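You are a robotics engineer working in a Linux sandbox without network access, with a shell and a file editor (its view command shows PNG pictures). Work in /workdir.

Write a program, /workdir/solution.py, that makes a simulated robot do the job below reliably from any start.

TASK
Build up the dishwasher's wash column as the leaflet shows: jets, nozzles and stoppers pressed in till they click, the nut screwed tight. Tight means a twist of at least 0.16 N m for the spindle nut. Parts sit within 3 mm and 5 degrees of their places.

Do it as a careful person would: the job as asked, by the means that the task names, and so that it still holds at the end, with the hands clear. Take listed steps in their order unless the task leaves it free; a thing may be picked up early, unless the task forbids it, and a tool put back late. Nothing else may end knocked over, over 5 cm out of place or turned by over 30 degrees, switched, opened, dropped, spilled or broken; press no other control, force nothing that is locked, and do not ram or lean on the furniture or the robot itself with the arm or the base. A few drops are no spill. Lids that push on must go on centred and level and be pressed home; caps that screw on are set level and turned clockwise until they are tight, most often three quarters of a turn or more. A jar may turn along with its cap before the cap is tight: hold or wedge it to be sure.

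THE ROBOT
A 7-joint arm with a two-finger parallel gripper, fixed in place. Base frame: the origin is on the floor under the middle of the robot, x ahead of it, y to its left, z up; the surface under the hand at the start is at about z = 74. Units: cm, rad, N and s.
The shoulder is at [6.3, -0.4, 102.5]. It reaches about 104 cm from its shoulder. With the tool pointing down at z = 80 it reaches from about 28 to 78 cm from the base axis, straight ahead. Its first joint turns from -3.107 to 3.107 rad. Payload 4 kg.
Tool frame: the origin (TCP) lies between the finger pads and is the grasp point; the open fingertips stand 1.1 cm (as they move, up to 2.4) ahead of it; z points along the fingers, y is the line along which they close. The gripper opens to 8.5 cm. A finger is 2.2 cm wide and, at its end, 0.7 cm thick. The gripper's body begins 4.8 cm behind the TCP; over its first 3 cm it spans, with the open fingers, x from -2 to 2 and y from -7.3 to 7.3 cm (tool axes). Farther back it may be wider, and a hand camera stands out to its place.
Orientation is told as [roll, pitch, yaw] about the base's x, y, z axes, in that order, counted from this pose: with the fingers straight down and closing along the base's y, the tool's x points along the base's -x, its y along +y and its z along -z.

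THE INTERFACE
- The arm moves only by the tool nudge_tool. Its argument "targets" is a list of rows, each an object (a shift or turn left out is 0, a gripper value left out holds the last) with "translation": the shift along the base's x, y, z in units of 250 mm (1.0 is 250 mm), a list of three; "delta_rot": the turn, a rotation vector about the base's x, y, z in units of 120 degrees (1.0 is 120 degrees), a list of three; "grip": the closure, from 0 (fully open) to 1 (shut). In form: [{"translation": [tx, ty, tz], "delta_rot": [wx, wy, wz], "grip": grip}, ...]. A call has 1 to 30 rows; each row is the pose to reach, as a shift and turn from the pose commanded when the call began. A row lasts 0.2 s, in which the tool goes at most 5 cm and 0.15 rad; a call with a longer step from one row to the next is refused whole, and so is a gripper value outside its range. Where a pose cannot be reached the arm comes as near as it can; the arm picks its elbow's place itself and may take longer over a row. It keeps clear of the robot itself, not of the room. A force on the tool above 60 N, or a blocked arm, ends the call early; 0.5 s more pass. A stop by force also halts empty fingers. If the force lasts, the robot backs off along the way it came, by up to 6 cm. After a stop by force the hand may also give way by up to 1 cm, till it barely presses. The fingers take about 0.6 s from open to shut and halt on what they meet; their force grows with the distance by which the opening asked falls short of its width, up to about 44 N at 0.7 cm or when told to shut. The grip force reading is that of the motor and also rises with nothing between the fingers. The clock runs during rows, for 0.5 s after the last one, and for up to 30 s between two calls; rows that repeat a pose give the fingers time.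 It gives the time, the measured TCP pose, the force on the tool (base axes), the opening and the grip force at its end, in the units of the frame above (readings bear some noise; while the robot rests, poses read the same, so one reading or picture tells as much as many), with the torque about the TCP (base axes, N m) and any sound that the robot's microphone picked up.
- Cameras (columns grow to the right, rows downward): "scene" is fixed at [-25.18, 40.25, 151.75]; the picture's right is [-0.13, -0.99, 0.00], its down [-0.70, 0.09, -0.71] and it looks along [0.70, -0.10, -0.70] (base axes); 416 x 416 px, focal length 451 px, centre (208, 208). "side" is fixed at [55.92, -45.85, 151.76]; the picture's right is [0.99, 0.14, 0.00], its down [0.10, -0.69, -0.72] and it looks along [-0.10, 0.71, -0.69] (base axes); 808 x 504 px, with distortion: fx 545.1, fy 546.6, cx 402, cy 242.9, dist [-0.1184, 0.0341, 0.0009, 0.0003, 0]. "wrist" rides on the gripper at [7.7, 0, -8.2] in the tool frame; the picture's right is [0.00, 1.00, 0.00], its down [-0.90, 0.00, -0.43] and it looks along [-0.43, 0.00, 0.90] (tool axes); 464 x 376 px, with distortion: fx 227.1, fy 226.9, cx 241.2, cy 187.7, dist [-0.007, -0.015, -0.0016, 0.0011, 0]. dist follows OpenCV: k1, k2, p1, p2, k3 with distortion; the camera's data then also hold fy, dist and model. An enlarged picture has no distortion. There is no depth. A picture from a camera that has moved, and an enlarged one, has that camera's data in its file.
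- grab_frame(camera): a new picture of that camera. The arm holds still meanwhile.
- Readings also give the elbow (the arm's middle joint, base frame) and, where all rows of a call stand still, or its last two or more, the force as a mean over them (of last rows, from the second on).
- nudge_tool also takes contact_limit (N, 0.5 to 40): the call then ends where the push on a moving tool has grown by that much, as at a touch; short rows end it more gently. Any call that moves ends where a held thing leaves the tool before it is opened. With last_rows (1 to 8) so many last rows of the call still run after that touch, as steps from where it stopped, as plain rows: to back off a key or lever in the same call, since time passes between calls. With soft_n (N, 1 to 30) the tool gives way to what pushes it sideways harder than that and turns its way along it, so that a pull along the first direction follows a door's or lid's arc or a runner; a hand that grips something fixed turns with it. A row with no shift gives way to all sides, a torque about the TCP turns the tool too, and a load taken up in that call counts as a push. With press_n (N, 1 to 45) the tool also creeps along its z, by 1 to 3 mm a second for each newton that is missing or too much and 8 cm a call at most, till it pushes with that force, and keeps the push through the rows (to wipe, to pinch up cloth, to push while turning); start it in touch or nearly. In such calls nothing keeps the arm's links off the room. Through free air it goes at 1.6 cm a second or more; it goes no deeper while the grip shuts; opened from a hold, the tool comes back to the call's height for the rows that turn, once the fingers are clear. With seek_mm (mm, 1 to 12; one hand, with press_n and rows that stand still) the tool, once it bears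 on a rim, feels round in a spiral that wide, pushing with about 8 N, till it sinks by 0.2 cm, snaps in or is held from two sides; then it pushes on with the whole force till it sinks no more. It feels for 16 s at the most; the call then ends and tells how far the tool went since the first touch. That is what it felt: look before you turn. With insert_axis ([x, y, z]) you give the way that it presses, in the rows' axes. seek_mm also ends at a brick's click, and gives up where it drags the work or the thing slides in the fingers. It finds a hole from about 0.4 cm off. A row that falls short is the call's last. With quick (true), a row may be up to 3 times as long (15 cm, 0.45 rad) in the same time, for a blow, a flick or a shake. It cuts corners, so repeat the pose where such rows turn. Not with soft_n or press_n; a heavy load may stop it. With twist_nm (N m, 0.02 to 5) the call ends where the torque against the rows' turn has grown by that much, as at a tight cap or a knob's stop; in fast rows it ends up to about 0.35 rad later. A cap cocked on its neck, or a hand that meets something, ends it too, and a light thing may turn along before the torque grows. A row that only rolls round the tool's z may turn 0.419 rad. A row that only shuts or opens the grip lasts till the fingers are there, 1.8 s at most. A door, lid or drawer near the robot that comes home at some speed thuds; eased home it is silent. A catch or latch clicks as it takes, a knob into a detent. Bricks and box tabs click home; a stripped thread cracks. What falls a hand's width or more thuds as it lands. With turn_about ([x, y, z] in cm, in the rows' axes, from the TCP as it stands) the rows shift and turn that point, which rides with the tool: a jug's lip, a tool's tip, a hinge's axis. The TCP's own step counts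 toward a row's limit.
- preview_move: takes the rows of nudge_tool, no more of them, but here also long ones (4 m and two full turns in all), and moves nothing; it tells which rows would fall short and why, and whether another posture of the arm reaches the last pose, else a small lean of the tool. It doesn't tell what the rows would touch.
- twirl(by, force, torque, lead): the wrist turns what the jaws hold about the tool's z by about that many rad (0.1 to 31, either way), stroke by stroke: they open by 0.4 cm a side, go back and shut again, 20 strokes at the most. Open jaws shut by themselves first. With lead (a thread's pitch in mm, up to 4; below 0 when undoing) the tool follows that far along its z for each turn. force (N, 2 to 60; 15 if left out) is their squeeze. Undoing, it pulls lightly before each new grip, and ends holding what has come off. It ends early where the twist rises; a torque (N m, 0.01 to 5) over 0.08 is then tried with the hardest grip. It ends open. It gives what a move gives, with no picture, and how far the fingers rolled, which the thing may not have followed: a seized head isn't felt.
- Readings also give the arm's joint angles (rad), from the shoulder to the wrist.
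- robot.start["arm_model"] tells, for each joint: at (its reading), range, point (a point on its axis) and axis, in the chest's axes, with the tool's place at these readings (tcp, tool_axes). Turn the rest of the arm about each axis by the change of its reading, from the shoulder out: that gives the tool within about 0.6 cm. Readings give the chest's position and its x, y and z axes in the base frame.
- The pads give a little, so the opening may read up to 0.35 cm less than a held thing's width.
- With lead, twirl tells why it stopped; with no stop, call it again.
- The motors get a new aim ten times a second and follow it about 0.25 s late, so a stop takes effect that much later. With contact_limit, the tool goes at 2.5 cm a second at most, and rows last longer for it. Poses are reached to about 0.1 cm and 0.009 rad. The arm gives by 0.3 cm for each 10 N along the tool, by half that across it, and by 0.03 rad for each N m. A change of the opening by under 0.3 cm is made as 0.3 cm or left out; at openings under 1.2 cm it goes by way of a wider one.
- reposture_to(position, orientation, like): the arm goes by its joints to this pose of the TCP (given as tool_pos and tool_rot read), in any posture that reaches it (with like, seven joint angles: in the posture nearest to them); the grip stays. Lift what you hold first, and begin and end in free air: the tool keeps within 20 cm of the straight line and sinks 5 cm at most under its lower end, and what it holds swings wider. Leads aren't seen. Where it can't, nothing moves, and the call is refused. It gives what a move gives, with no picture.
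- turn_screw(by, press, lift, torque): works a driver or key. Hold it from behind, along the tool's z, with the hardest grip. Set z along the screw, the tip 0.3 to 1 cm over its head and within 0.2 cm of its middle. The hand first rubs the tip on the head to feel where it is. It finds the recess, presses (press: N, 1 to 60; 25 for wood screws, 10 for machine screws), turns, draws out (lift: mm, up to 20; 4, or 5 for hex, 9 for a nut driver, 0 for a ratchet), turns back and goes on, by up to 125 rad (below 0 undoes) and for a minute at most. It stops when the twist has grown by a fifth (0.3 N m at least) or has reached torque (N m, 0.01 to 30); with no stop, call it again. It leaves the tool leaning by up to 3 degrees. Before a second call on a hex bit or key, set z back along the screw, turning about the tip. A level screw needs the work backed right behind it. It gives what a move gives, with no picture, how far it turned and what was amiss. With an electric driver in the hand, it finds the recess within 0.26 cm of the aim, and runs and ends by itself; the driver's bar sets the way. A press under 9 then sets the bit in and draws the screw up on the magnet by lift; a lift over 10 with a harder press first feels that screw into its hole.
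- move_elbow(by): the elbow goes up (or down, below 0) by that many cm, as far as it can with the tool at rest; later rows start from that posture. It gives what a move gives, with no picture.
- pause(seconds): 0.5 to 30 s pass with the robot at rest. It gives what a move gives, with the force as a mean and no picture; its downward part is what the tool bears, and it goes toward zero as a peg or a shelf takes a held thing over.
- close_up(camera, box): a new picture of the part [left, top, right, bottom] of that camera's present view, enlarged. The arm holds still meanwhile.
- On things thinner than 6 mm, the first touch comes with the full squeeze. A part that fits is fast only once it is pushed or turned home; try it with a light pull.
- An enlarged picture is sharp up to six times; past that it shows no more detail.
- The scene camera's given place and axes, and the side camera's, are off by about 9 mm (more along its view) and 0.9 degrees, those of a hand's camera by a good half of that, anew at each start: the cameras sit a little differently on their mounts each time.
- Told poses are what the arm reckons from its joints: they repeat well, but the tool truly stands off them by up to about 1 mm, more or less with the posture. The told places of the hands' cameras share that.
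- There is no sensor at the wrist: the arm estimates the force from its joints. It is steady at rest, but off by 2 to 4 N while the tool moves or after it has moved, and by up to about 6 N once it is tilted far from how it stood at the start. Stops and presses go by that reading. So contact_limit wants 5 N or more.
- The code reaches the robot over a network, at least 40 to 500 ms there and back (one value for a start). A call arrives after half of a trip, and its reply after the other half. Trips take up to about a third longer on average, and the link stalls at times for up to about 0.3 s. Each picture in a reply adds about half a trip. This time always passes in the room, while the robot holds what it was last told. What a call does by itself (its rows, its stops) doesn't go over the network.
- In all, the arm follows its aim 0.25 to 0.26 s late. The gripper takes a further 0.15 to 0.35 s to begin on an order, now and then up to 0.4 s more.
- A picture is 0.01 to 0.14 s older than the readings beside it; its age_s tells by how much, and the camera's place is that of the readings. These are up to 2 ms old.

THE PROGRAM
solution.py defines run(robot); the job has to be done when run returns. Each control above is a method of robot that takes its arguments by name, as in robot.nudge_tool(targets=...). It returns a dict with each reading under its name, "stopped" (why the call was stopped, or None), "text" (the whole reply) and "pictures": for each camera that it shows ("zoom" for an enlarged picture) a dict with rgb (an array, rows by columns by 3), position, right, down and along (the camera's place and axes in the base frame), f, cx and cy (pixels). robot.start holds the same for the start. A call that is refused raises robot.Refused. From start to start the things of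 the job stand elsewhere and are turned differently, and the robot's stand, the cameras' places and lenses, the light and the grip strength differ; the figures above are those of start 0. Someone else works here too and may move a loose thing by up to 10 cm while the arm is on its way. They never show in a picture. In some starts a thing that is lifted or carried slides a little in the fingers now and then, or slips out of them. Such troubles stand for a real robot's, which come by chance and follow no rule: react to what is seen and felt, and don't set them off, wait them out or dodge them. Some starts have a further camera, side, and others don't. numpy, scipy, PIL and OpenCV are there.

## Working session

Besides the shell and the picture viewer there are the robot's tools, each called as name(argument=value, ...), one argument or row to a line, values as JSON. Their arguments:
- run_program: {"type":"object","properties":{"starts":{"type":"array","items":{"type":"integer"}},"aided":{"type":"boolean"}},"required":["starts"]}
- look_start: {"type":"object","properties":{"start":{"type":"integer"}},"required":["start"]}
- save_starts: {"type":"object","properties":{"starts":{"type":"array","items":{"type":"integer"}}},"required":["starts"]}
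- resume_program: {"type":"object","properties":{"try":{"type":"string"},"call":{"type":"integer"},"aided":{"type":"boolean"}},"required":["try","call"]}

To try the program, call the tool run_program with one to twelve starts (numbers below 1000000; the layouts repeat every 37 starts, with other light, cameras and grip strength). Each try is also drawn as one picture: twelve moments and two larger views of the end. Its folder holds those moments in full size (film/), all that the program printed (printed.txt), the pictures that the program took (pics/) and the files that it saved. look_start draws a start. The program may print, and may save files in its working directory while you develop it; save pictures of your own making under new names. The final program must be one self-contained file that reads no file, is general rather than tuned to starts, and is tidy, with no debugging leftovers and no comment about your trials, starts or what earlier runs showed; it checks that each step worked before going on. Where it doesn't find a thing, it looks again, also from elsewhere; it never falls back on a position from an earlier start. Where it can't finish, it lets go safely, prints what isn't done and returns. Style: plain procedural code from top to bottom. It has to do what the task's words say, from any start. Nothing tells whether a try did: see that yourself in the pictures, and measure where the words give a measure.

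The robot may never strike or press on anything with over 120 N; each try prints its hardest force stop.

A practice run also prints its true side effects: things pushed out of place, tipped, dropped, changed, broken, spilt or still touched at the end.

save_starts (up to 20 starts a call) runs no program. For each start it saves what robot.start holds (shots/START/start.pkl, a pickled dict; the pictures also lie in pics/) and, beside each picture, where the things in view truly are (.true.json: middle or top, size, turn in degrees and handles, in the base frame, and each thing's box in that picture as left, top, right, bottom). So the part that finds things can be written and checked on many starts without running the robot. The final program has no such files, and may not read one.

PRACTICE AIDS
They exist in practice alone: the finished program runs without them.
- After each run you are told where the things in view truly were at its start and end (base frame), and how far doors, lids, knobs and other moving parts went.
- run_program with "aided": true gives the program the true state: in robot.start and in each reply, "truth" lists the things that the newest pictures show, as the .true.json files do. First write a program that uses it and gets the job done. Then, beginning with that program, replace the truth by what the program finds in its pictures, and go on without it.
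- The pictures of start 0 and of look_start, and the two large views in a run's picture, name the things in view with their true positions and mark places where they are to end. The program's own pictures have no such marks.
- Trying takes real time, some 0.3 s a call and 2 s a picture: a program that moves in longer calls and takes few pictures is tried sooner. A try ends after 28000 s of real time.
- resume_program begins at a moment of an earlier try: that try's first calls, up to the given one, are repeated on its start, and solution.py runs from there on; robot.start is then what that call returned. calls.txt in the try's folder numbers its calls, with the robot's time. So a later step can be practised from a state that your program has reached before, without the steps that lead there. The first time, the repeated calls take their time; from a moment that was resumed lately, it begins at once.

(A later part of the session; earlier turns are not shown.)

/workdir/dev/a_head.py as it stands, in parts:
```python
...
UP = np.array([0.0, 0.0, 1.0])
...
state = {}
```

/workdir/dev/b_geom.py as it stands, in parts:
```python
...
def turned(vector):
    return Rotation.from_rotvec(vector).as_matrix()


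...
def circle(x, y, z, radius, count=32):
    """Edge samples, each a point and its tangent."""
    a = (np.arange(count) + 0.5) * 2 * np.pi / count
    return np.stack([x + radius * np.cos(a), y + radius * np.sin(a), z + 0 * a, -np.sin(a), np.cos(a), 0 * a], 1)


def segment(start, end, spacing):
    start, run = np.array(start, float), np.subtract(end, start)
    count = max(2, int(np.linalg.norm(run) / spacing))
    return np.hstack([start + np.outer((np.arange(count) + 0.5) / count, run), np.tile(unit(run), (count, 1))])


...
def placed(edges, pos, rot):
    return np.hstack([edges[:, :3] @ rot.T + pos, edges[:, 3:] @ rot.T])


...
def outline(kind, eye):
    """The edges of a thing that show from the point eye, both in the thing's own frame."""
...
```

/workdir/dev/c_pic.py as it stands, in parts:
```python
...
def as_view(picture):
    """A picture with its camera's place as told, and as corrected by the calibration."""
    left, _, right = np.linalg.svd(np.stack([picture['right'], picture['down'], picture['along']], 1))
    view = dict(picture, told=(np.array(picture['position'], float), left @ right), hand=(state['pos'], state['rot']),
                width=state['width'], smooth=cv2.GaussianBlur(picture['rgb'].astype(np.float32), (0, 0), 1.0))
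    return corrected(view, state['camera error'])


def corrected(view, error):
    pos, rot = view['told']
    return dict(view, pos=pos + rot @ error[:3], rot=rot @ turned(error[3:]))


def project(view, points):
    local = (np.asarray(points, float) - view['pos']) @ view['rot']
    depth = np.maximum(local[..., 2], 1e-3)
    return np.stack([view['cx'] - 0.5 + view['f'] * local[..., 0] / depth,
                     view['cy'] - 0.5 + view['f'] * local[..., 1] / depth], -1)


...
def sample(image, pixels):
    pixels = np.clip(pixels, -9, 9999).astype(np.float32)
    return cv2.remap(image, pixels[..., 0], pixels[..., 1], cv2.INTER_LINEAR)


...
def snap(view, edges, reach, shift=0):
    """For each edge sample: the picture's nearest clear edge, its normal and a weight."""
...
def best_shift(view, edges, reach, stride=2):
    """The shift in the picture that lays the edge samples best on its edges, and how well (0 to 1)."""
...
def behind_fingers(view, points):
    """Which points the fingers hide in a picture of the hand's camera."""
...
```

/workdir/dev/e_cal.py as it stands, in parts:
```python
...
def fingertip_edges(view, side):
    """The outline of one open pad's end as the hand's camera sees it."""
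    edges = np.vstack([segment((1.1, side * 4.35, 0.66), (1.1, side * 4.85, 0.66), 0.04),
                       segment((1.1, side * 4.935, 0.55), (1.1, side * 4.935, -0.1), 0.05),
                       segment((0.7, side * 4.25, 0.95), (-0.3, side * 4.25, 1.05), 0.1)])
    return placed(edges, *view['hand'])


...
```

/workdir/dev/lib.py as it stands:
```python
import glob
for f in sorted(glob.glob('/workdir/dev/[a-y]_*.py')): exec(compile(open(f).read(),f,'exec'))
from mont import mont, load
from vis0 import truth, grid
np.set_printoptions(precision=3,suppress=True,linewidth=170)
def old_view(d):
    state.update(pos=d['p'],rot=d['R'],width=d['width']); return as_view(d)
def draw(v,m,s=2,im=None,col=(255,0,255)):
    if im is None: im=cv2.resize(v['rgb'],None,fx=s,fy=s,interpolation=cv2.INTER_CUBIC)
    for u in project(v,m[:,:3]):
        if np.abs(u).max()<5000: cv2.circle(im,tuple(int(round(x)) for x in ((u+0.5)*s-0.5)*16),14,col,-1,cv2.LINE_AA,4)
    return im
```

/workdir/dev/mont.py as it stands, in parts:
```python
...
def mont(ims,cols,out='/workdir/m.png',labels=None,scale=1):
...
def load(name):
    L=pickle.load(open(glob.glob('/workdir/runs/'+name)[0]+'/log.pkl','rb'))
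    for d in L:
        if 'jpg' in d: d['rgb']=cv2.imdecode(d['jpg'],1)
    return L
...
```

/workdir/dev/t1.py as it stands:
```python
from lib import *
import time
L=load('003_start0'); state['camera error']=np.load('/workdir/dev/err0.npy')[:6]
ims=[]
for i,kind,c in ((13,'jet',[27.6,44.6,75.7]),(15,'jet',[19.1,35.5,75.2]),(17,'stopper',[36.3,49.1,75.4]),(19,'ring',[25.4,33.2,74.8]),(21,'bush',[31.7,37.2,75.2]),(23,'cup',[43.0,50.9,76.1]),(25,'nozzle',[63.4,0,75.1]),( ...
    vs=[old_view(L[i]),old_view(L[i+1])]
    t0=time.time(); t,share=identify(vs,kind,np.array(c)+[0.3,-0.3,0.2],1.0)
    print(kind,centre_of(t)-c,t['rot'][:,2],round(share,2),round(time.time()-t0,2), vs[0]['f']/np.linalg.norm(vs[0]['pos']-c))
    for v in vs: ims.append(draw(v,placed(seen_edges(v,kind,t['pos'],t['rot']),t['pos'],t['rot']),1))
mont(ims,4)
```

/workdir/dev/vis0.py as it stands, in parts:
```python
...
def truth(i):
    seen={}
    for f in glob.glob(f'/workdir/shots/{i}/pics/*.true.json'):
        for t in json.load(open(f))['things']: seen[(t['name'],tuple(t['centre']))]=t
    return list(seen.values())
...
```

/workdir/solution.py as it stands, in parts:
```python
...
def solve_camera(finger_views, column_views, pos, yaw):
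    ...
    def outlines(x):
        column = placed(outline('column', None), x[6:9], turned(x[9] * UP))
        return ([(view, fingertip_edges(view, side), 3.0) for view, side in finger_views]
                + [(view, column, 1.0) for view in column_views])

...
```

resume_program(
  try="008_start0",
  call=402,
  aided=true,
)

```text
start 0: the program ran to its end; ended at 877 s after 41 calls; force stops 1, the hardest at 63 N; side effects: none; picture: runs/009_start0/film.png
truly, at the start (base frame, cm): wash column middle [47.8, 27.4, 81.1], turned -149.0 degrees; filter cup middle [43.0, 50.9, 76.1], turned -135.0 degrees; filter cup middle [68.7, 26.2, 76.1], turned 156.0 degrees; drain bung middle [72.8, 19.1, 76.2], turned -45.0 degrees; slip ring middle [25.4, 33.2, 74.8], turned -45.0 degrees; slip ring middle [55.4, 9.6, 74.8], turned 82.0 degrees; spacer bush middle [31.7, 37.2, 75.2], turned 13.0 degrees; wash arm middle [24.4, 51.3, 76.5], turned 45.0 degrees; rinse arm middle [78.0, 14.7, 76.2], turned -142.0 degrees; wash jet middle [12.6, 46.7, 74.8], turned 125.0 degrees; wash jet middle [19.1, 35.5, 75.2], turned 27.0 degrees; wash jet middle [27.6, 44.6, 75.7], turned -45.0 degrees; wash jet middle [18.4, 52.6, 74.8], turned -125.0 degrees; arm stopper middle [36.3, 49.1, 75.4], turned 53.0 degrees; arm stopper middle [38.2, 55.2, 75.6], turned -45.0 degrees; rinse nozzle middle [63.4, 0.0, 75.1], turned 143.0 degrees
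truly, at the end (base frame, cm): wash column middle [47.8, 27.4, 81.1], turned -149.0 degrees; filter cup middle [43.1, 23.0, 76.5], turned -69.0 degrees; filter cup middle [53.7, 29.5, 76.5], turned -107.0 degrees; drain bung middle [45.4, 31.4, 76.6], turned -33.0 degrees; slip ring middle [47.8, 27.5, 79.4], turned 19.0 degrees; slip ring middle [47.8, 27.4, 86.4], turned 117.0 degrees; spacer bush middle [47.8, 27.4, 83.2], turned 81.0 degrees; wash arm middle [47.8, 27.5, 81.1], turned 31.0 degrees; rinse arm middle [47.8, 27.4, 85.0], turned 148.0 degrees; wash jet middle [12.6, 46.7, 74.8], turned 125.0 degrees; wash jet middle [19.1, 35.5, 75.2], turned 27.0 degrees; wash jet middle [52.2, 30.2, 81.8], turned -78.0 degrees; wash jet middle [18.3, 52.6, 74.8], turned -124.0 degrees; arm stopper middle [35.4, 19.9, 81.7], turned 27.0 degrees; arm stopper middle [60.2, 35.0, 81.7], turned -72.0 degrees; rinse nozzle middle [63.4, 0.0, 75.1], turned 143.0 degrees
```

```bash
cd /workdir; d=$(ls -t runs | head -1); cat runs/$d/out.txt
```

```text
nut at [47.84 27.38 87.52] 0.3706847
twirl 0.25 t 739.0 p [47.82, 27.48, 89.43] rot [0.009, -0.005, 2.094] F [1.6, 0.7, -1.5] T [-0.13, 0.08, -0.02] w 4.64 0.0 stop  {'mean force': [1.6, 0.67, -1.44], 'stops so far': '1, the hardest at 63 N', 'fingers rolled': 6.301, 'strokes': 4}
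['stops so far: 1, the hardest at 63 N', 'fingers rolled: 6.301', 'strokes: 4'] None
   TRUE slip ring [47.8, 27.5, 79.4] 19.0 0
   TRUE slip ring [47.8, 27.4, 86.4] 117.0 0
   TRUE wash arm [47.8, 27.5, 81.1] 31.0 0
   TRUE rinse arm [47.8, 27.4, 85.0] 148.0 0
nut at [47.85 27.38 87.35] 0.4305538
twirl 0.25 t 784.4 p [47.8, 27.5, 89.37] rot [0.014, 0.0, -3.126] F [0.2, -1.7, -1.2] T [0.17, -0.02, 0.04] w 4.52 0.0 stop the twist at the wrist rose to the torque asked for {'mean force': [0.27, -1.78, -1.23], 'stops so far': '1, the hardest at 63 N', 'fingers rolled': 5.655, 'strokes': 5}
['stops so far: 1, the hardest at 63 N', 'fingers rolled: 5.655', 'strokes: 5', 'stopped: the twist at the wrist rose to the torque asked for'] the twist at the wrist rose to the torque asked for
   TRUE slip ring [47.8, 27.5, 79.4] 19.0 0
   TRUE slip ring [47.8, 27.4, 86.4] 117.0 0
   TRUE wash arm [47.8, 27.5, 81.1] 31.0 0
   TRUE rinse arm [47.8, 27.4, 85.0] 148.0 0
nut at [47.86 27.36 87.17] 0.44795194
twirl 0.25 t 801.0 p [47.81, 27.43, 89.67] rot [0.002, -0.002, 2.035] F [-0.2, -0.9, 0.7] T [0.03, -0.13, 0.05] w 4.56 0.1 stop the twist at the wrist rose to the torque asked for {'mean force': [-0.14, -0.67, 0.71], 'stops so far': '1, the hardest at 63 N', 'fingers rolled': 0.035, 'strokes': 2}
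['stops so far: 1, the hardest at 63 N', 'fingers rolled: 0.035', 'strokes: 2', 'stopped: the twist at the wrist rose to the torque asked for'] the twist at the wrist rose to the torque asked for
   TRUE slip ring [47.8, 27.5, 79.4] 19.0 0
   TRUE slip ring [47.8, 27.4, 86.4] 117.0 0
   TRUE wash arm [47.8, 27.5, 81.1] 31.0 0
   TRUE rinse arm [47.8, 27.4, 85.0] 148.0 0
nut at [47.83 27.38 87.11] 0.43899626
twirl 0.25 t 816.8 p [47.79, 27.49, 89.61] rot [0.005, 0.001, 2.018] F [1.1, -0.6, 0.8] T [0.05, 0.0, -0.07] w 4.64 0.0 stop the twist at the wrist rose to the torque asked for {'mean force': [0.97, -0.49, 0.66], 'stops so far': '1, the hardest at 63 N', 'fingers rolled': 0.017, 'strokes': 2}
['stops so far: 1, the hardest at 63 N', 'fingers rolled: 0.017', 'strokes: 2', 'stopped: the twist at the wrist rose to the torque asked for'] the twist at the wrist rose to the torque asked for
   TRUE slip ring [47.8, 27.5, 79.4] 19.0 0
   TRUE slip ring [47.8, 27.4, 86.4] 117.0 0
   TRUE wash arm [47.8, 27.5, 81.1] 31.0 0
   TRUE rinse arm [47.8, 27.4, 85.0] 148.0 0
nut at [47.92 27.3  87.38] 0.5114932
twirl 0.50 t 835.1 p [47.8, 27.46, 89.62] rot [-0.002, 0.002, 1.988] F [0.9, 0.2, 0.2] T [0.01, 0.09, -0.08] w 4.64 0.0 stop the twist at the wrist rose to the torque asked for {'mean force': [1.0, 0.32, 0.37], 'stops so far': '1, the hardest at 63 N', 'fingers rolled': 0.017, 'strokes': 2}
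['stops so far: 1, the hardest at 63 N', 'fingers rolled: 0.017', 'strokes: 2', 'stopped: the twist at the wrist rose to the torque asked for'] the twist at the wrist rose to the torque asked for
   TRUE slip ring [47.8, 27.5, 79.4] 19.0 0
   TRUE slip ring [47.8, 27.4, 86.4] 117.0 0
   TRUE wash arm [47.8, 27.5, 81.1] 31.0 0
   TRUE rinse arm [47.8, 27.4, 85.0] 148.0 0
nut at [47.91 27.32 87.36] 0.497393
twirl 1.00 t 872.5 p [47.78, 27.5, 89.56] rot [-0.002, -0.002, 1.19] F [1.3, -1.0, -0.3] T [0.1, 0.14, -0.01] w 4.64 0.0 stop it turns too hard, or the strokes slip, at about 0.91 N m {'mean force': [1.28, -0.88, -0.34], 'stops so far': '1, the hardest at 63 N', 'fingers rolled': 3.368, 'strokes': 4}
['stops so far: 1, the hardest at 63 N', 'fingers rolled: 3.368', 'strokes: 4', 'stopped: it turns too hard, or the strokes slip, at about 0.91 N m'] it turns too hard, or the strokes slip, at about 0.91 N m
   TRUE slip ring [47.8, 27.5, 79.4] 19.0 0
   TRUE slip ring [47.8, 27.4, 86.4] 117.0 0
   TRUE wash arm [47.8, 27.5, 81.1] 31.0 0
   TRUE rinse arm [47.8, 27.4, 85.0] 148.0 0
nut at [47.92 27.31 87.39] 0.4938749
```

View /workdir/m.png

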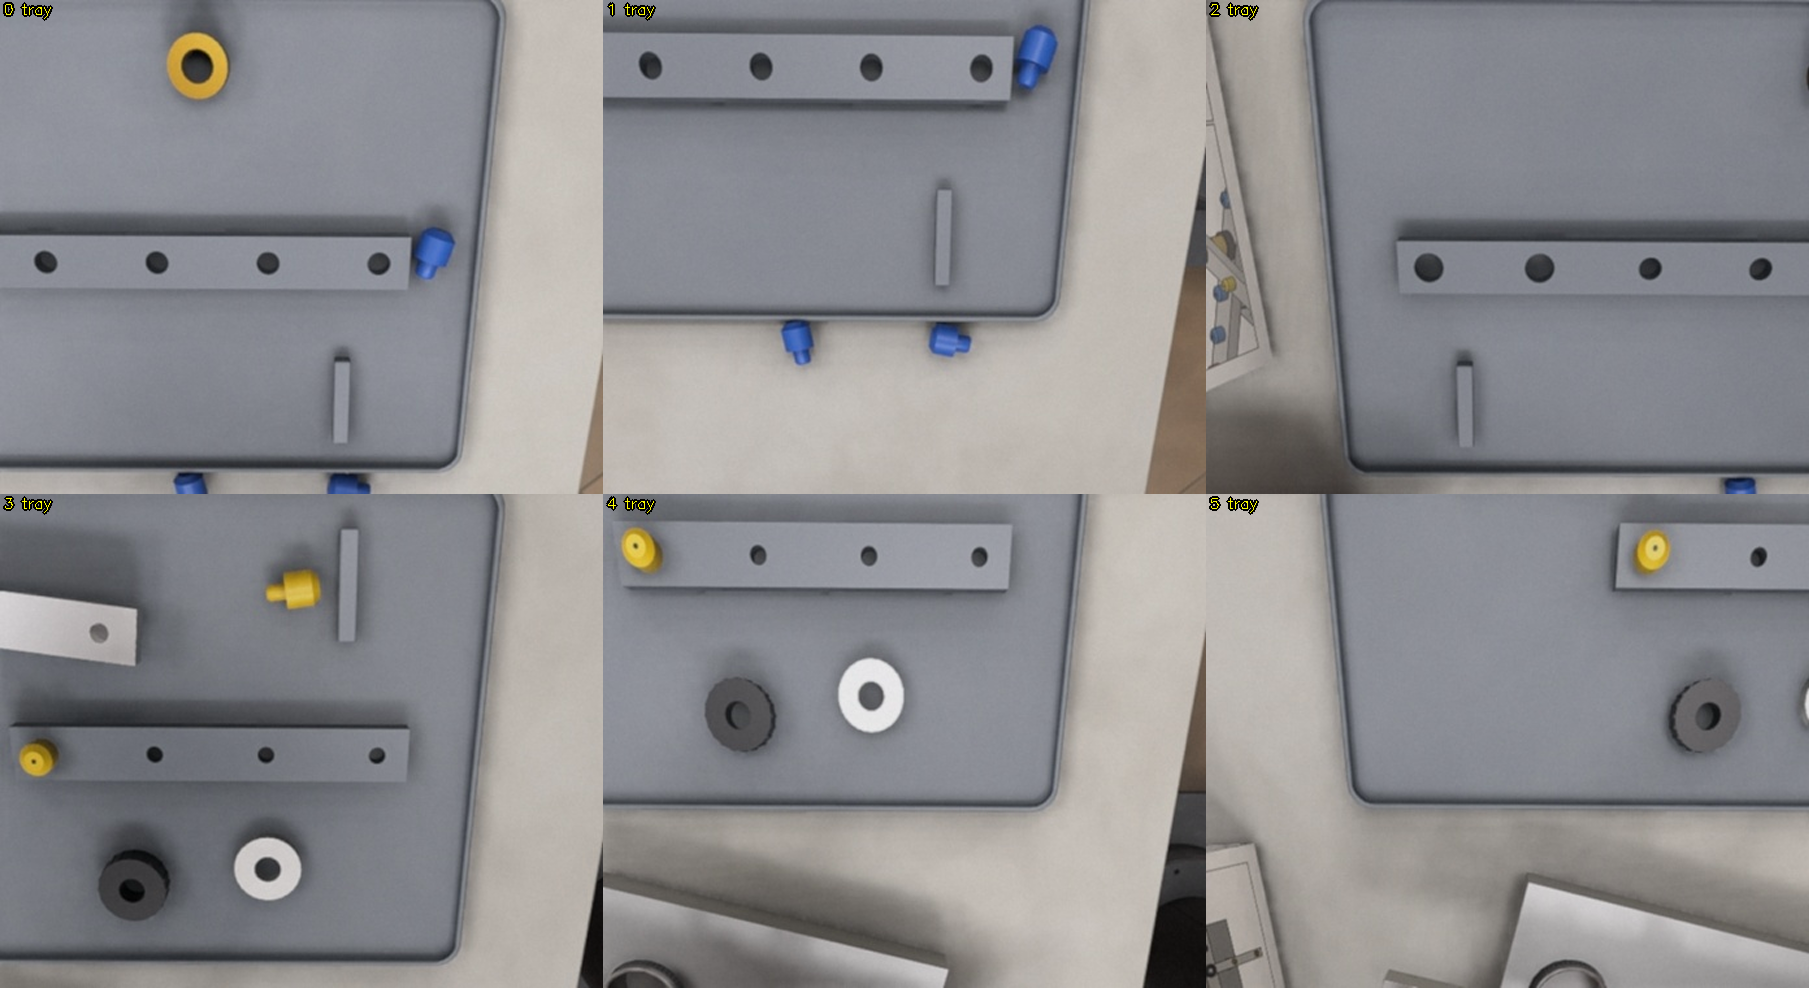

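```bash
cd /workdir/dev; cat e2.py | tail -40; cat > t2.py <<'EOF'
from lib import *
ims=[]
for s in (0,3,6,19):
    L=load(f'004_start{s}'); state['camera error']=np.load(f'/workdir/dev/err{s}.npy')[:6]
    for d in L:
        if 'tip' in d['tag']:
            v=old_view(d); im=None
            for side in (-1,1): im=draw(v,fingertip_edges(v,side),1,im)
            ims.append(im)
mont(ims,4)
EOF
python3 t2.py
```

```text
    for k,a in enumerate(a0+np.radians(np.linspace(52,-52,8))):
        h=a-np.pi/2
        if k==0:
            p=polar(58,a,119)-att(h,lean)@CAM
            r=call('reposture_to',position=[float(v) for v in p],orientation=rpy(att(h,lean)),like=[float(a),0.6,0,1.1,0,1.4,-1.57])
            brief(r); print(r['joint angles'])
        r=cam_to(polar(58,a,119),h,lean); print(r['joint angles'], r['stopped'])
        frame(tag='wide')
        zoom(polar(42,a-0.08,74),2.1,tag='inner'); zoom(polar(78,a-0.04,74),2.1,tag='outer')
    c=np.array([t for t in T if t['name']=='wash column'][0]['centre']); c[2]=0; az=azim(c)
    go(c+[0,0,108],az-2.4)
    for h in [-2.4,-0.8,0.8,2.4]:
        r=go(c+[0,0,99]-att(az+h)[:,0]*3,az+h); print(r['joint angles'], r['stopped'])
        zoom(c+[0,0,78],2.0,tag='cal'); zoom(c+[0,0,88.3],6,tag='spindle')
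    for h,l in [(1.57,0.6),(1.57,-0.25),(-1.57,-0.25),(-1.57,0.6)]:
        R=att(az+h,l)
        r=go(c+[0,0,79]-R[:,2]*22-R[:,0]*3,az+h,l); print(r['joint angles'], r['stopped'])
        zoom(c+[0,0,79],2.0,tag='cal')
    go(c+[0,0,100],az-1.57); p=polar(np.hypot(*(c[:2]-AX))-12,az,92); go(p+[0,0,8],az-1.57); go(p,az-1.57)
    for g in [0,0.5,0.8]:
        r=grip(g,3); print(r['width'])
        w=r['width']
        if g<0.7:
            for s in (-1,1): zoom(S['p']+S['R']@[0.5,s*(w/2+0.3),1.0],4,tag='tip')
        else: zoom(S['p']+S['R']@[0.5,0,1.5],4,tag='tip')
    # accuracy
    rng=np.random.default_rng(0)
    R=att(az-1.57)
    for k in range(4):
        q=p+rng.uniform(-3,3,3)
        for j in range(4):
            r=move(q,R,hold=k%2*2); print(k,j,(S['p']-q).round(2),Rot.from_matrix(S['R']@R.T).as_rotvec().round(3),r['force'])
    for j in range(5):
        r=call('nudge_tool',targets=[{}]); print('still',(S['p']-q).round(2))
    for j in range(6):
        r=call('nudge_tool',targets=[{'translation':[0.02/25,0,0]}]); print('dx',(S['p']-q).round(2))
    for j in range(6):
        r=call('nudge_tool',targets=[{'translation':[0,0,-0.3/25]}]); print('dz',(S['p']-q).round(2))
    print(r['joint angles'],r['elbow']); r=call('move_elbow',by=20); print(r['text'])
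    dump()
```

View /workdir/m.png

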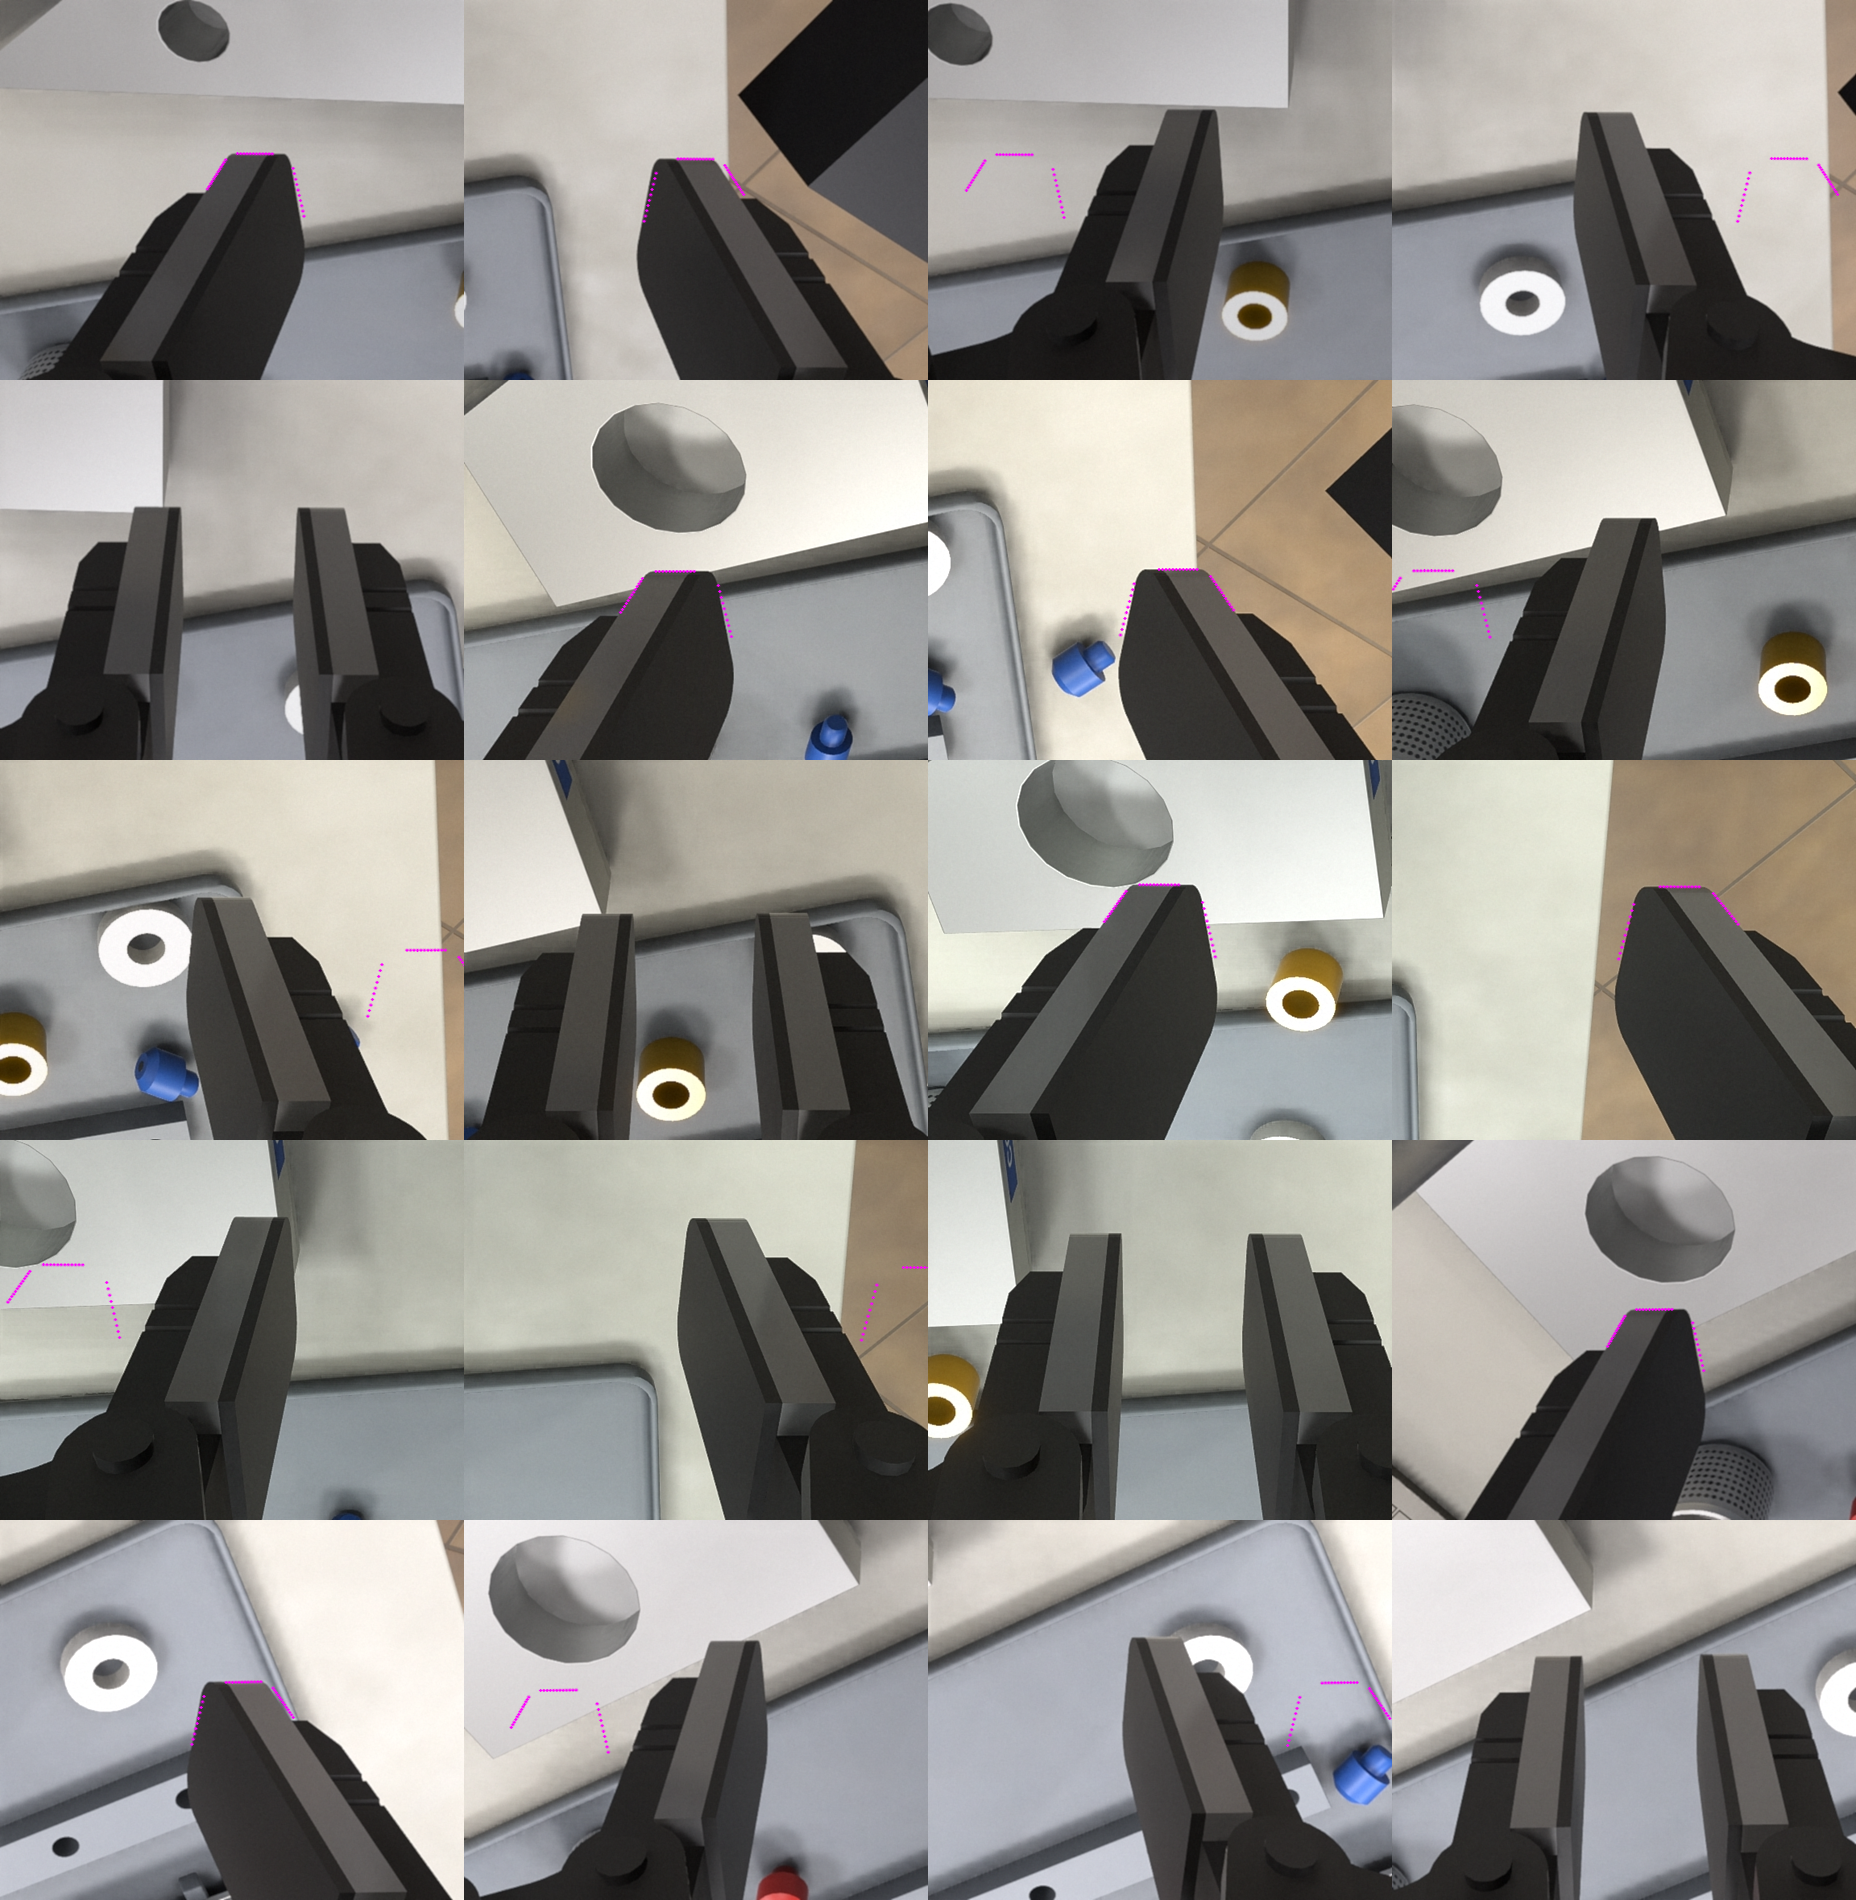

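```bash
cd /workdir/dev; cat > t3.py <<'EOF'
from lib import *
ims=[]
for s in (3,4,6,12):
    L=load(f'004_start{s}'); state['camera error']=np.load(f'/workdir/dev/err{s}.npy')[:6]
    tips=[d for d in L if 'tip' in d['tag']][:2]
    for d,side in zip(tips,(-1,1)):
        v=old_view(d); pos,rot=v['hand']
        Y,Z=np.meshgrid(np.arange(3.7,5.5,0.01),np.arange(1.2,-3.2,-0.01))
        P=np.stack([1.1+0*Y,side*Y,Z],-1)@rot.T+pos
        im=sample(v['rgb'],project(v,P)); ims.append(np.clip(im*1.8,0,255).astype(np.uint8))
        g=im.astype(float).mean(-1)
        prof=np.abs(np.gradient(g[170:300].mean(0))); pk=[i for i in range(2,178) if prof[i]==prof[max(i-4,0):i+5].max() and prof[i]>0.8]
        prof2=np.abs(np.gradient(g[:,80:115].mean(1))); pk2=[i for i in range(2,438) if prof2[i]==prof2[max(i-6,0):i+7].max() and prof2[i]>1.5]
        print(s,side,Y[0,pk],Z[pk2,0])
mont(ims,8)
EOF
python3 t3.py
```

```text
3 -1 [4.27 4.43 4.94 5.32] [ 0.66 -2.11]
3 1 [4.27 4.43 4.94 5.31] [ 0.66 -2.15]
4 -1 [4.44 4.94 5.31] [ 0.66 -2.69]
4 1 [4.27 4.43 4.94 5.32] [ 0.66  0.53 -2.7 ]
6 -1 [4.27 4.42 4.93 5.3 ] [ 0.87  0.8   0.66 -2.77 -2.89 -3.04]
6 1 [4.28 4.44 4.94 5.25 5.43] [ 0.66  0.53 -2.41 -2.6  -2.76]
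12 -1 [4.28 4.44 4.94 5.29] [ 0.81  0.68 -2.72 -2.86 -3.08]
12 1 [4.27 4.43 4.93 5.3 ] [ 0.66 -2.75 -3.05]
```

View /workdir/m.png

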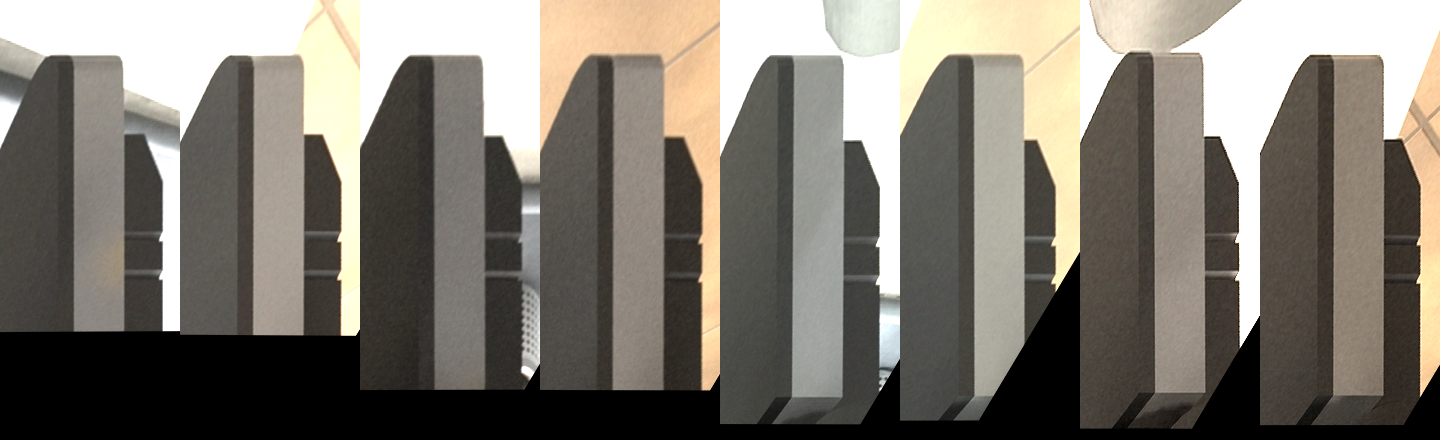

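```bash
cd /workdir/dev; cat > e_cal.py <<'EOF'


# ---------------------------------------------------------------- calibration

def pad_edges(view, side):
    """The outline of one open pad's flank, which the hand's camera sees."""
    edges = np.vstack([segment((1.1, side * 4.4, 0.66), (1.1, side * 4.85, 0.66), 0.02)]
                      + [segment((1.1, side * y, 0.5), (1.1, side * y, -1.3), 0.1) for y in (4.435, 4.935)])
    return placed(edges, *view['hand'])


def solve_camera(pad_views, column_views, pos, yaw):
    """The hand camera's mounting error and the column's pose, from pictures of the pads and of the column."""
    guess = np.r_[state['camera error'], pos, yaw]

    def outlines(x):
        column = placed(outline('column', None), x[6:9], turned(x[9] * UP))
        return ([(view, pad_edges(view, side), 2.0) for view, side in pad_views]
                + [(view, column[~behind_fingers(view, column[:, :3])], 1.0) for view in column_views])

    def misses(x, marks):
        return np.concatenate([((project(corrected(view, x[:6]), edges[:, :3]) - found) * normals).sum(1) * weight * trust
                               for (view, edges, trust), (found, normals, weight) in zip(outlines(x), marks)] + [x[:3], x[3:6] * 60])

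    for index, reach in enumerate((4, 4, 3, 2, 2)):
        marks = []
        for view, edges, trust in outlines(guess):
            view = corrected(view, guess[:6])
            marks.append(snap(view, edges, reach, best_shift(view, edges, view['f'] / (8 if trust > 1 else 15))[0] if index == 0 else 0))
        result = least_squares(misses, guess, args=(marks,), loss='soft_l1' if index == 0 else 'cauchy', x_scale='jac')
        guess = result.x
    return guess, result
EOF
python3 - <<'EOF'
s=open('/workdir/dev/e_cal.py').read()
s=s.replace("+ [(view, column[~behind_fingers(view, column[:, :3])], 1.0) for view in column_views])","+ [(view, column, 1.0) for view in column_views])")
open('/workdir/dev/e_cal.py','w').write(s)
EOF
cat > t4.py <<'EOF'
from lib import *
import time
for s in (0,3,4,6,12,19):
    L=load(f'004_start{s}'); state['camera error']=np.zeros(6)
    col=[t for t in truth(s) if t['name']=='wash column'][0]
    tips=[old_view(d) for d in L if 'tip' in d['tag']][:2]; cal=[old_view(d) for d in L if d['tag']=='cal']
    for sel in (range(8),[0,1,2,3],[0,2,4,7],[4,5,6,7]):
        t0=time.time(); x,res=solve_camera(list(zip(tips,(-1,1))),[cal[i] for i in sel],np.r_[col['centre'][:2],77]+[.5,-.5,0],np.radians(col['yaw']+2))
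        print(s,x[:3].round(2),np.degrees(x[3:6]).round(2),(x[6:9]-np.r_[col['centre'][:2],77]).round(2),round(np.degrees(x[9])-col['yaw'],2),'pad %.2f col %.2f'%(np.median(np.abs(res.fun[:116])),np.median(np.abs(res.fun[116:]))),round(time.time()-t0,1))
        if len(sel)==8: np.save(f'/workdir/dev/err{s}.npy',x)
EOF
python3 t4.py; python3 t1.py
```

```text
0 [-0.02 -0.11 -1.04] [ 0.04  0.13 -0.31] [ 0.02  0.16 -0.02] 0.18 pad 0.36 col 0.21 0.5
0 [-0.01 -0.12 -1.04] [ 0.   0.1 -0.3] [0.02 0.16 0.01] 0.14 pad 0.30 col 0.15 0.3
0 [-0.02 -0.11 -1.04] [ 0.04  0.14 -0.31] [ 0.02  0.16 -0.02] 0.2 pad 0.33 col 0.21 0.3
0 [-0.02 -0.1  -1.04] [ 0.05  0.14 -0.31] [ 0.01  0.16 -0.02] 0.2 pad 0.32 col 0.19 0.3
3 [-0.09 -0.15  0.08] [ 0.37  0.39 -0.06] [-0.06 -0.06  0.03] -0.24 pad 0.22 col 0.26 0.4
3 [-0.1  -0.15  0.08] [ 0.4   0.41 -0.07] [-0.06 -0.06  0.02] -0.22 pad 0.25 col 0.23 0.3
3 [-0.08 -0.15  0.08] [ 0.39  0.34 -0.05] [-0.05 -0.06  0.05] -0.26 pad 0.21 col 0.28 0.4
3 [-0.09 -0.16  0.08] [ 0.35  0.37 -0.05] [-0.05 -0.06  0.02] -0.23 pad 0.24 col 0.29 0.3
4 [ 0.02  0.07 -0.27] [ 0.16 -0.27  0.2 ] [-0.06 -0.08 -0.04] -0.34 pad 0.37 col 0.31 0.4
4 [ 0.01  0.06 -0.27] [ 0.16 -0.25  0.18] [-0.06 -0.07 -0.04] -0.35 pad 0.34 col 0.26 0.3
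4 [ 0.02  0.07 -0.27] [ 0.17 -0.28  0.19] [-0.04 -0.09 -0.04] -0.37 pad 0.32 col 0.31 0.3
4 [ 0.02  0.07 -0.27] [ 0.17 -0.29  0.2 ] [-0.05 -0.09 -0.03] -0.28 pad 0.35 col 0.30 0.3
6 [-0.23  0.66  0.25] [ 0.24  0.11 -0.19] [ 0.06 -0.07  0.05] 0.04 pad 0.18 col 0.26 0.5
6 [-0.23  0.65  0.25] [ 0.23  0.12 -0.19] [ 0.06 -0.06  0.04] 0.0 pad 0.20 col 0.24 0.3
6 [-0.22  0.65  0.25] [ 0.21  0.06 -0.18] [ 0.06 -0.07  0.04] 0.04 pad 0.26 col 0.27 0.3
6 [-0.23  0.66  0.25] [ 0.25  0.1  -0.18] [ 0.06 -0.08  0.06] 0.08 pad 0.18 col 0.27 0.3
12 [ 0.02  0.49 -0.06] [ 0.52  0.13 -0.16] [-0.07 -0.03 -0.03] 0.55 pad 0.24 col 0.28 0.5
12 [ 0.01  0.49 -0.06] [ 0.51  0.18 -0.2 ] [-0.07 -0.03 -0.04] 0.61 pad 0.27 col 0.27 0.4
12 [ 0.03  0.49 -0.05] [ 0.49  0.1  -0.16] [-0.06 -0.04 -0.04] 0.51 pad 0.21 col 0.23 0.3
12 [ 0.03  0.49 -0.06] [ 0.53  0.11 -0.18] [-0.08 -0.03 -0.02] 0.55 pad 0.23 col 0.26 0.3
19 [-0.32 -0.27 -0.97] [-0.02  0.78  0.51] [-0.03  0.05  0.06] 0.08 pad 0.43 col 0.24 0.5
19 [-0.32 -0.27 -0.97] [-0.03  0.76  0.52] [-0.03  0.05  0.07] 0.1 pad 0.37 col 0.20 0.4
19 [-0.33 -0.27 -0.97] [-0.03  0.81  0.5 ] [-0.03  0.05  0.06] 0.09 pad 0.40 col 0.27 0.3
19 [-0.33 -0.27 -0.97] [-0.03  0.8   0.5 ] [-0.03  0.06  0.06] 0.04 pad 0.43 col 0.33 0.3
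jet [-0.121  0.082  0.179] [ 0.014 -0.024  1.   ] 0.68 0.16 83.32526632938767
jet [-0.065  0.088  0.117] [ 0.452 -0.892 -0.005] 0.79 0.17 80.73606021122986
stopper [0.005 0.128 0.126] [-0.024 -0.033  0.999] 0.58 0.16 81.2711428255042
ring [-0.017  0.155  0.15 ] [-0.008 -0.001  1.   ] 0.76 0.15 78.31557182109205
bush [-0.087  0.132  0.128] [-0.017  0.008  1.   ] 0.67 0.14 80.88757827632935
cup [-0.101  0.153  0.166] [ 0.002 -0.004  1.   ] 0.73 0.24 56.57050433516889
nozzle [0.008 0.179 0.212] [-0.606 -0.793 -0.062] 0.51 0.36 80.11238990365838
bung [0.069 0.217 0.151] [-0.026 -0.006  1.   ] 0.41 0.44 48.87465435468446
```

```bash
cd /workdir/dev; cat > t5.py <<'EOF'
from lib import *
L=load('003_start0'); state['camera error']=np.load('/workdir/dev/err0.npy')[:6]
L8=load('008_start0')
def circ(views,guess,tag,sel=None):
    x=np.array(guess,float)  # x,y,z,r
    for reach in (6,3,2):
        marks=[snap(v,circle(*x,64),reach) for v in views]
        def f(x): return np.concatenate([((project(v,circle(*x,64)[:,:3])-m[0])*m[1]).sum(1)*m[2] for v,m in zip(views,marks)])
        r=least_squares(f,x,loss='cauchy',f_scale=0.7); x=r.x
    print(tag,x.round(3),'res %.2f'%np.median(np.abs(r.fun)))
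    return x
V=lambda i:[old_view(L[i]),old_view(L[i+1])]
circ(V(19),[25.39,33.35,75.3,1.6],'ring outer (75.2)'); circ(V(19),[25.39,33.35,75.3,.65],'ring inner')
circ(V(21),[31.62,37.33,76.1,1.2],'bush outer (76.0)'); circ(V(21),[31.62,37.33,76.1,.65],'bush inner')
circ(V(13),[27.49,44.66,76.95,.48],'jet top (76.8)'); circ(V(13),[27.49,44.66,76.65,.8],'jet sh (76.5)')
circ(V(23),[42.9,51.05,77.95,2.15],'cup (77.8)')
for i in (19,20,21,22): d=L[i]; print(d['p'],d['position'],d['along'],d['f'],d['cx'],d['cy'],d['q'])
def ov(d):
    state.update(pos=d['p'],rot=d['R'],width=d['width']); return as_view(d)
N=[ov(d) for d in L8 if d['tag']=='nut']
ims=[]
for z in (75.8,76.0):
  a=circ(N,[59.46,15.13,z,1.5],'nut outer'); b=circ(N,[59.46,15.13,z,.55],'nut inner')
for v in N:
    im=cv2.resize(v['rgb'],None,fx=2,fy=2,interpolation=cv2.INTER_CUBIC); im=np.clip((im-20.)*2,0,255).astype(np.uint8)
    ims.append(draw(v,np.vstack([circle(*a),circle(*b),circle(a[0],a[1],74.4,a[3])]),2,im))
mont(ims,2)
EOF
python3 t5.py
```

```text
ring outer (75.2) [25.37  33.361 75.351  1.599] res 0.56
ring inner [25.368 33.363 75.348  0.648] res 0.45
bush outer (76.0) [31.598 37.339 76.128  1.202] res 0.50
bush inner [31.598 37.342 76.127  0.65 ] res 0.45
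jet top (76.8) [27.494 44.658 76.981  0.476] res 0.29
jet sh (76.5) [27.494 44.66  76.688  0.793] res 0.53
cup (77.8) [42.895 51.044 77.966  2.14 ] res 0.33
[30.13 39.34 82.97] [25.49 33.28 91.25] [ 0.256  0.342 -0.904] 1358.7 240.8 841.5 [1.412, 0.682, 0.611, 1.77, -0.506, 0.859, -2.787]
[25.31 33.19 82.1 ] [20.68 27.19 90.28] [ 0.263  0.342 -0.902] 1360.4 242.3 165.9 [1.478, 0.569, 0.611, 2.049, -0.517, 0.675, -2.752]
[36.79 43.05 82.91] [31.72 37.25 91.1 ] [ 0.283  0.328 -0.901] 1358.7 235.3 849.8 [1.312, 0.805, 0.632, 1.525, -0.534, 0.988, -2.81]
[31.72 37.18 81.94] [26.74 31.37 90.14] [ 0.279  0.33  -0.902] 1362.0 234.7 149.8 [1.377, 0.688, 0.628, 1.82, -0.539, 0.81, -2.745]
nut outer [59.417 14.969 76.015  1.599] res 0.28
nut inner [59.456 15.06  75.992  0.553] res 0.51
nut outer [59.415 14.976 76.002  1.598] res 0.31
nut inner [59.454 15.06  76.     0.551] res 0.45
```

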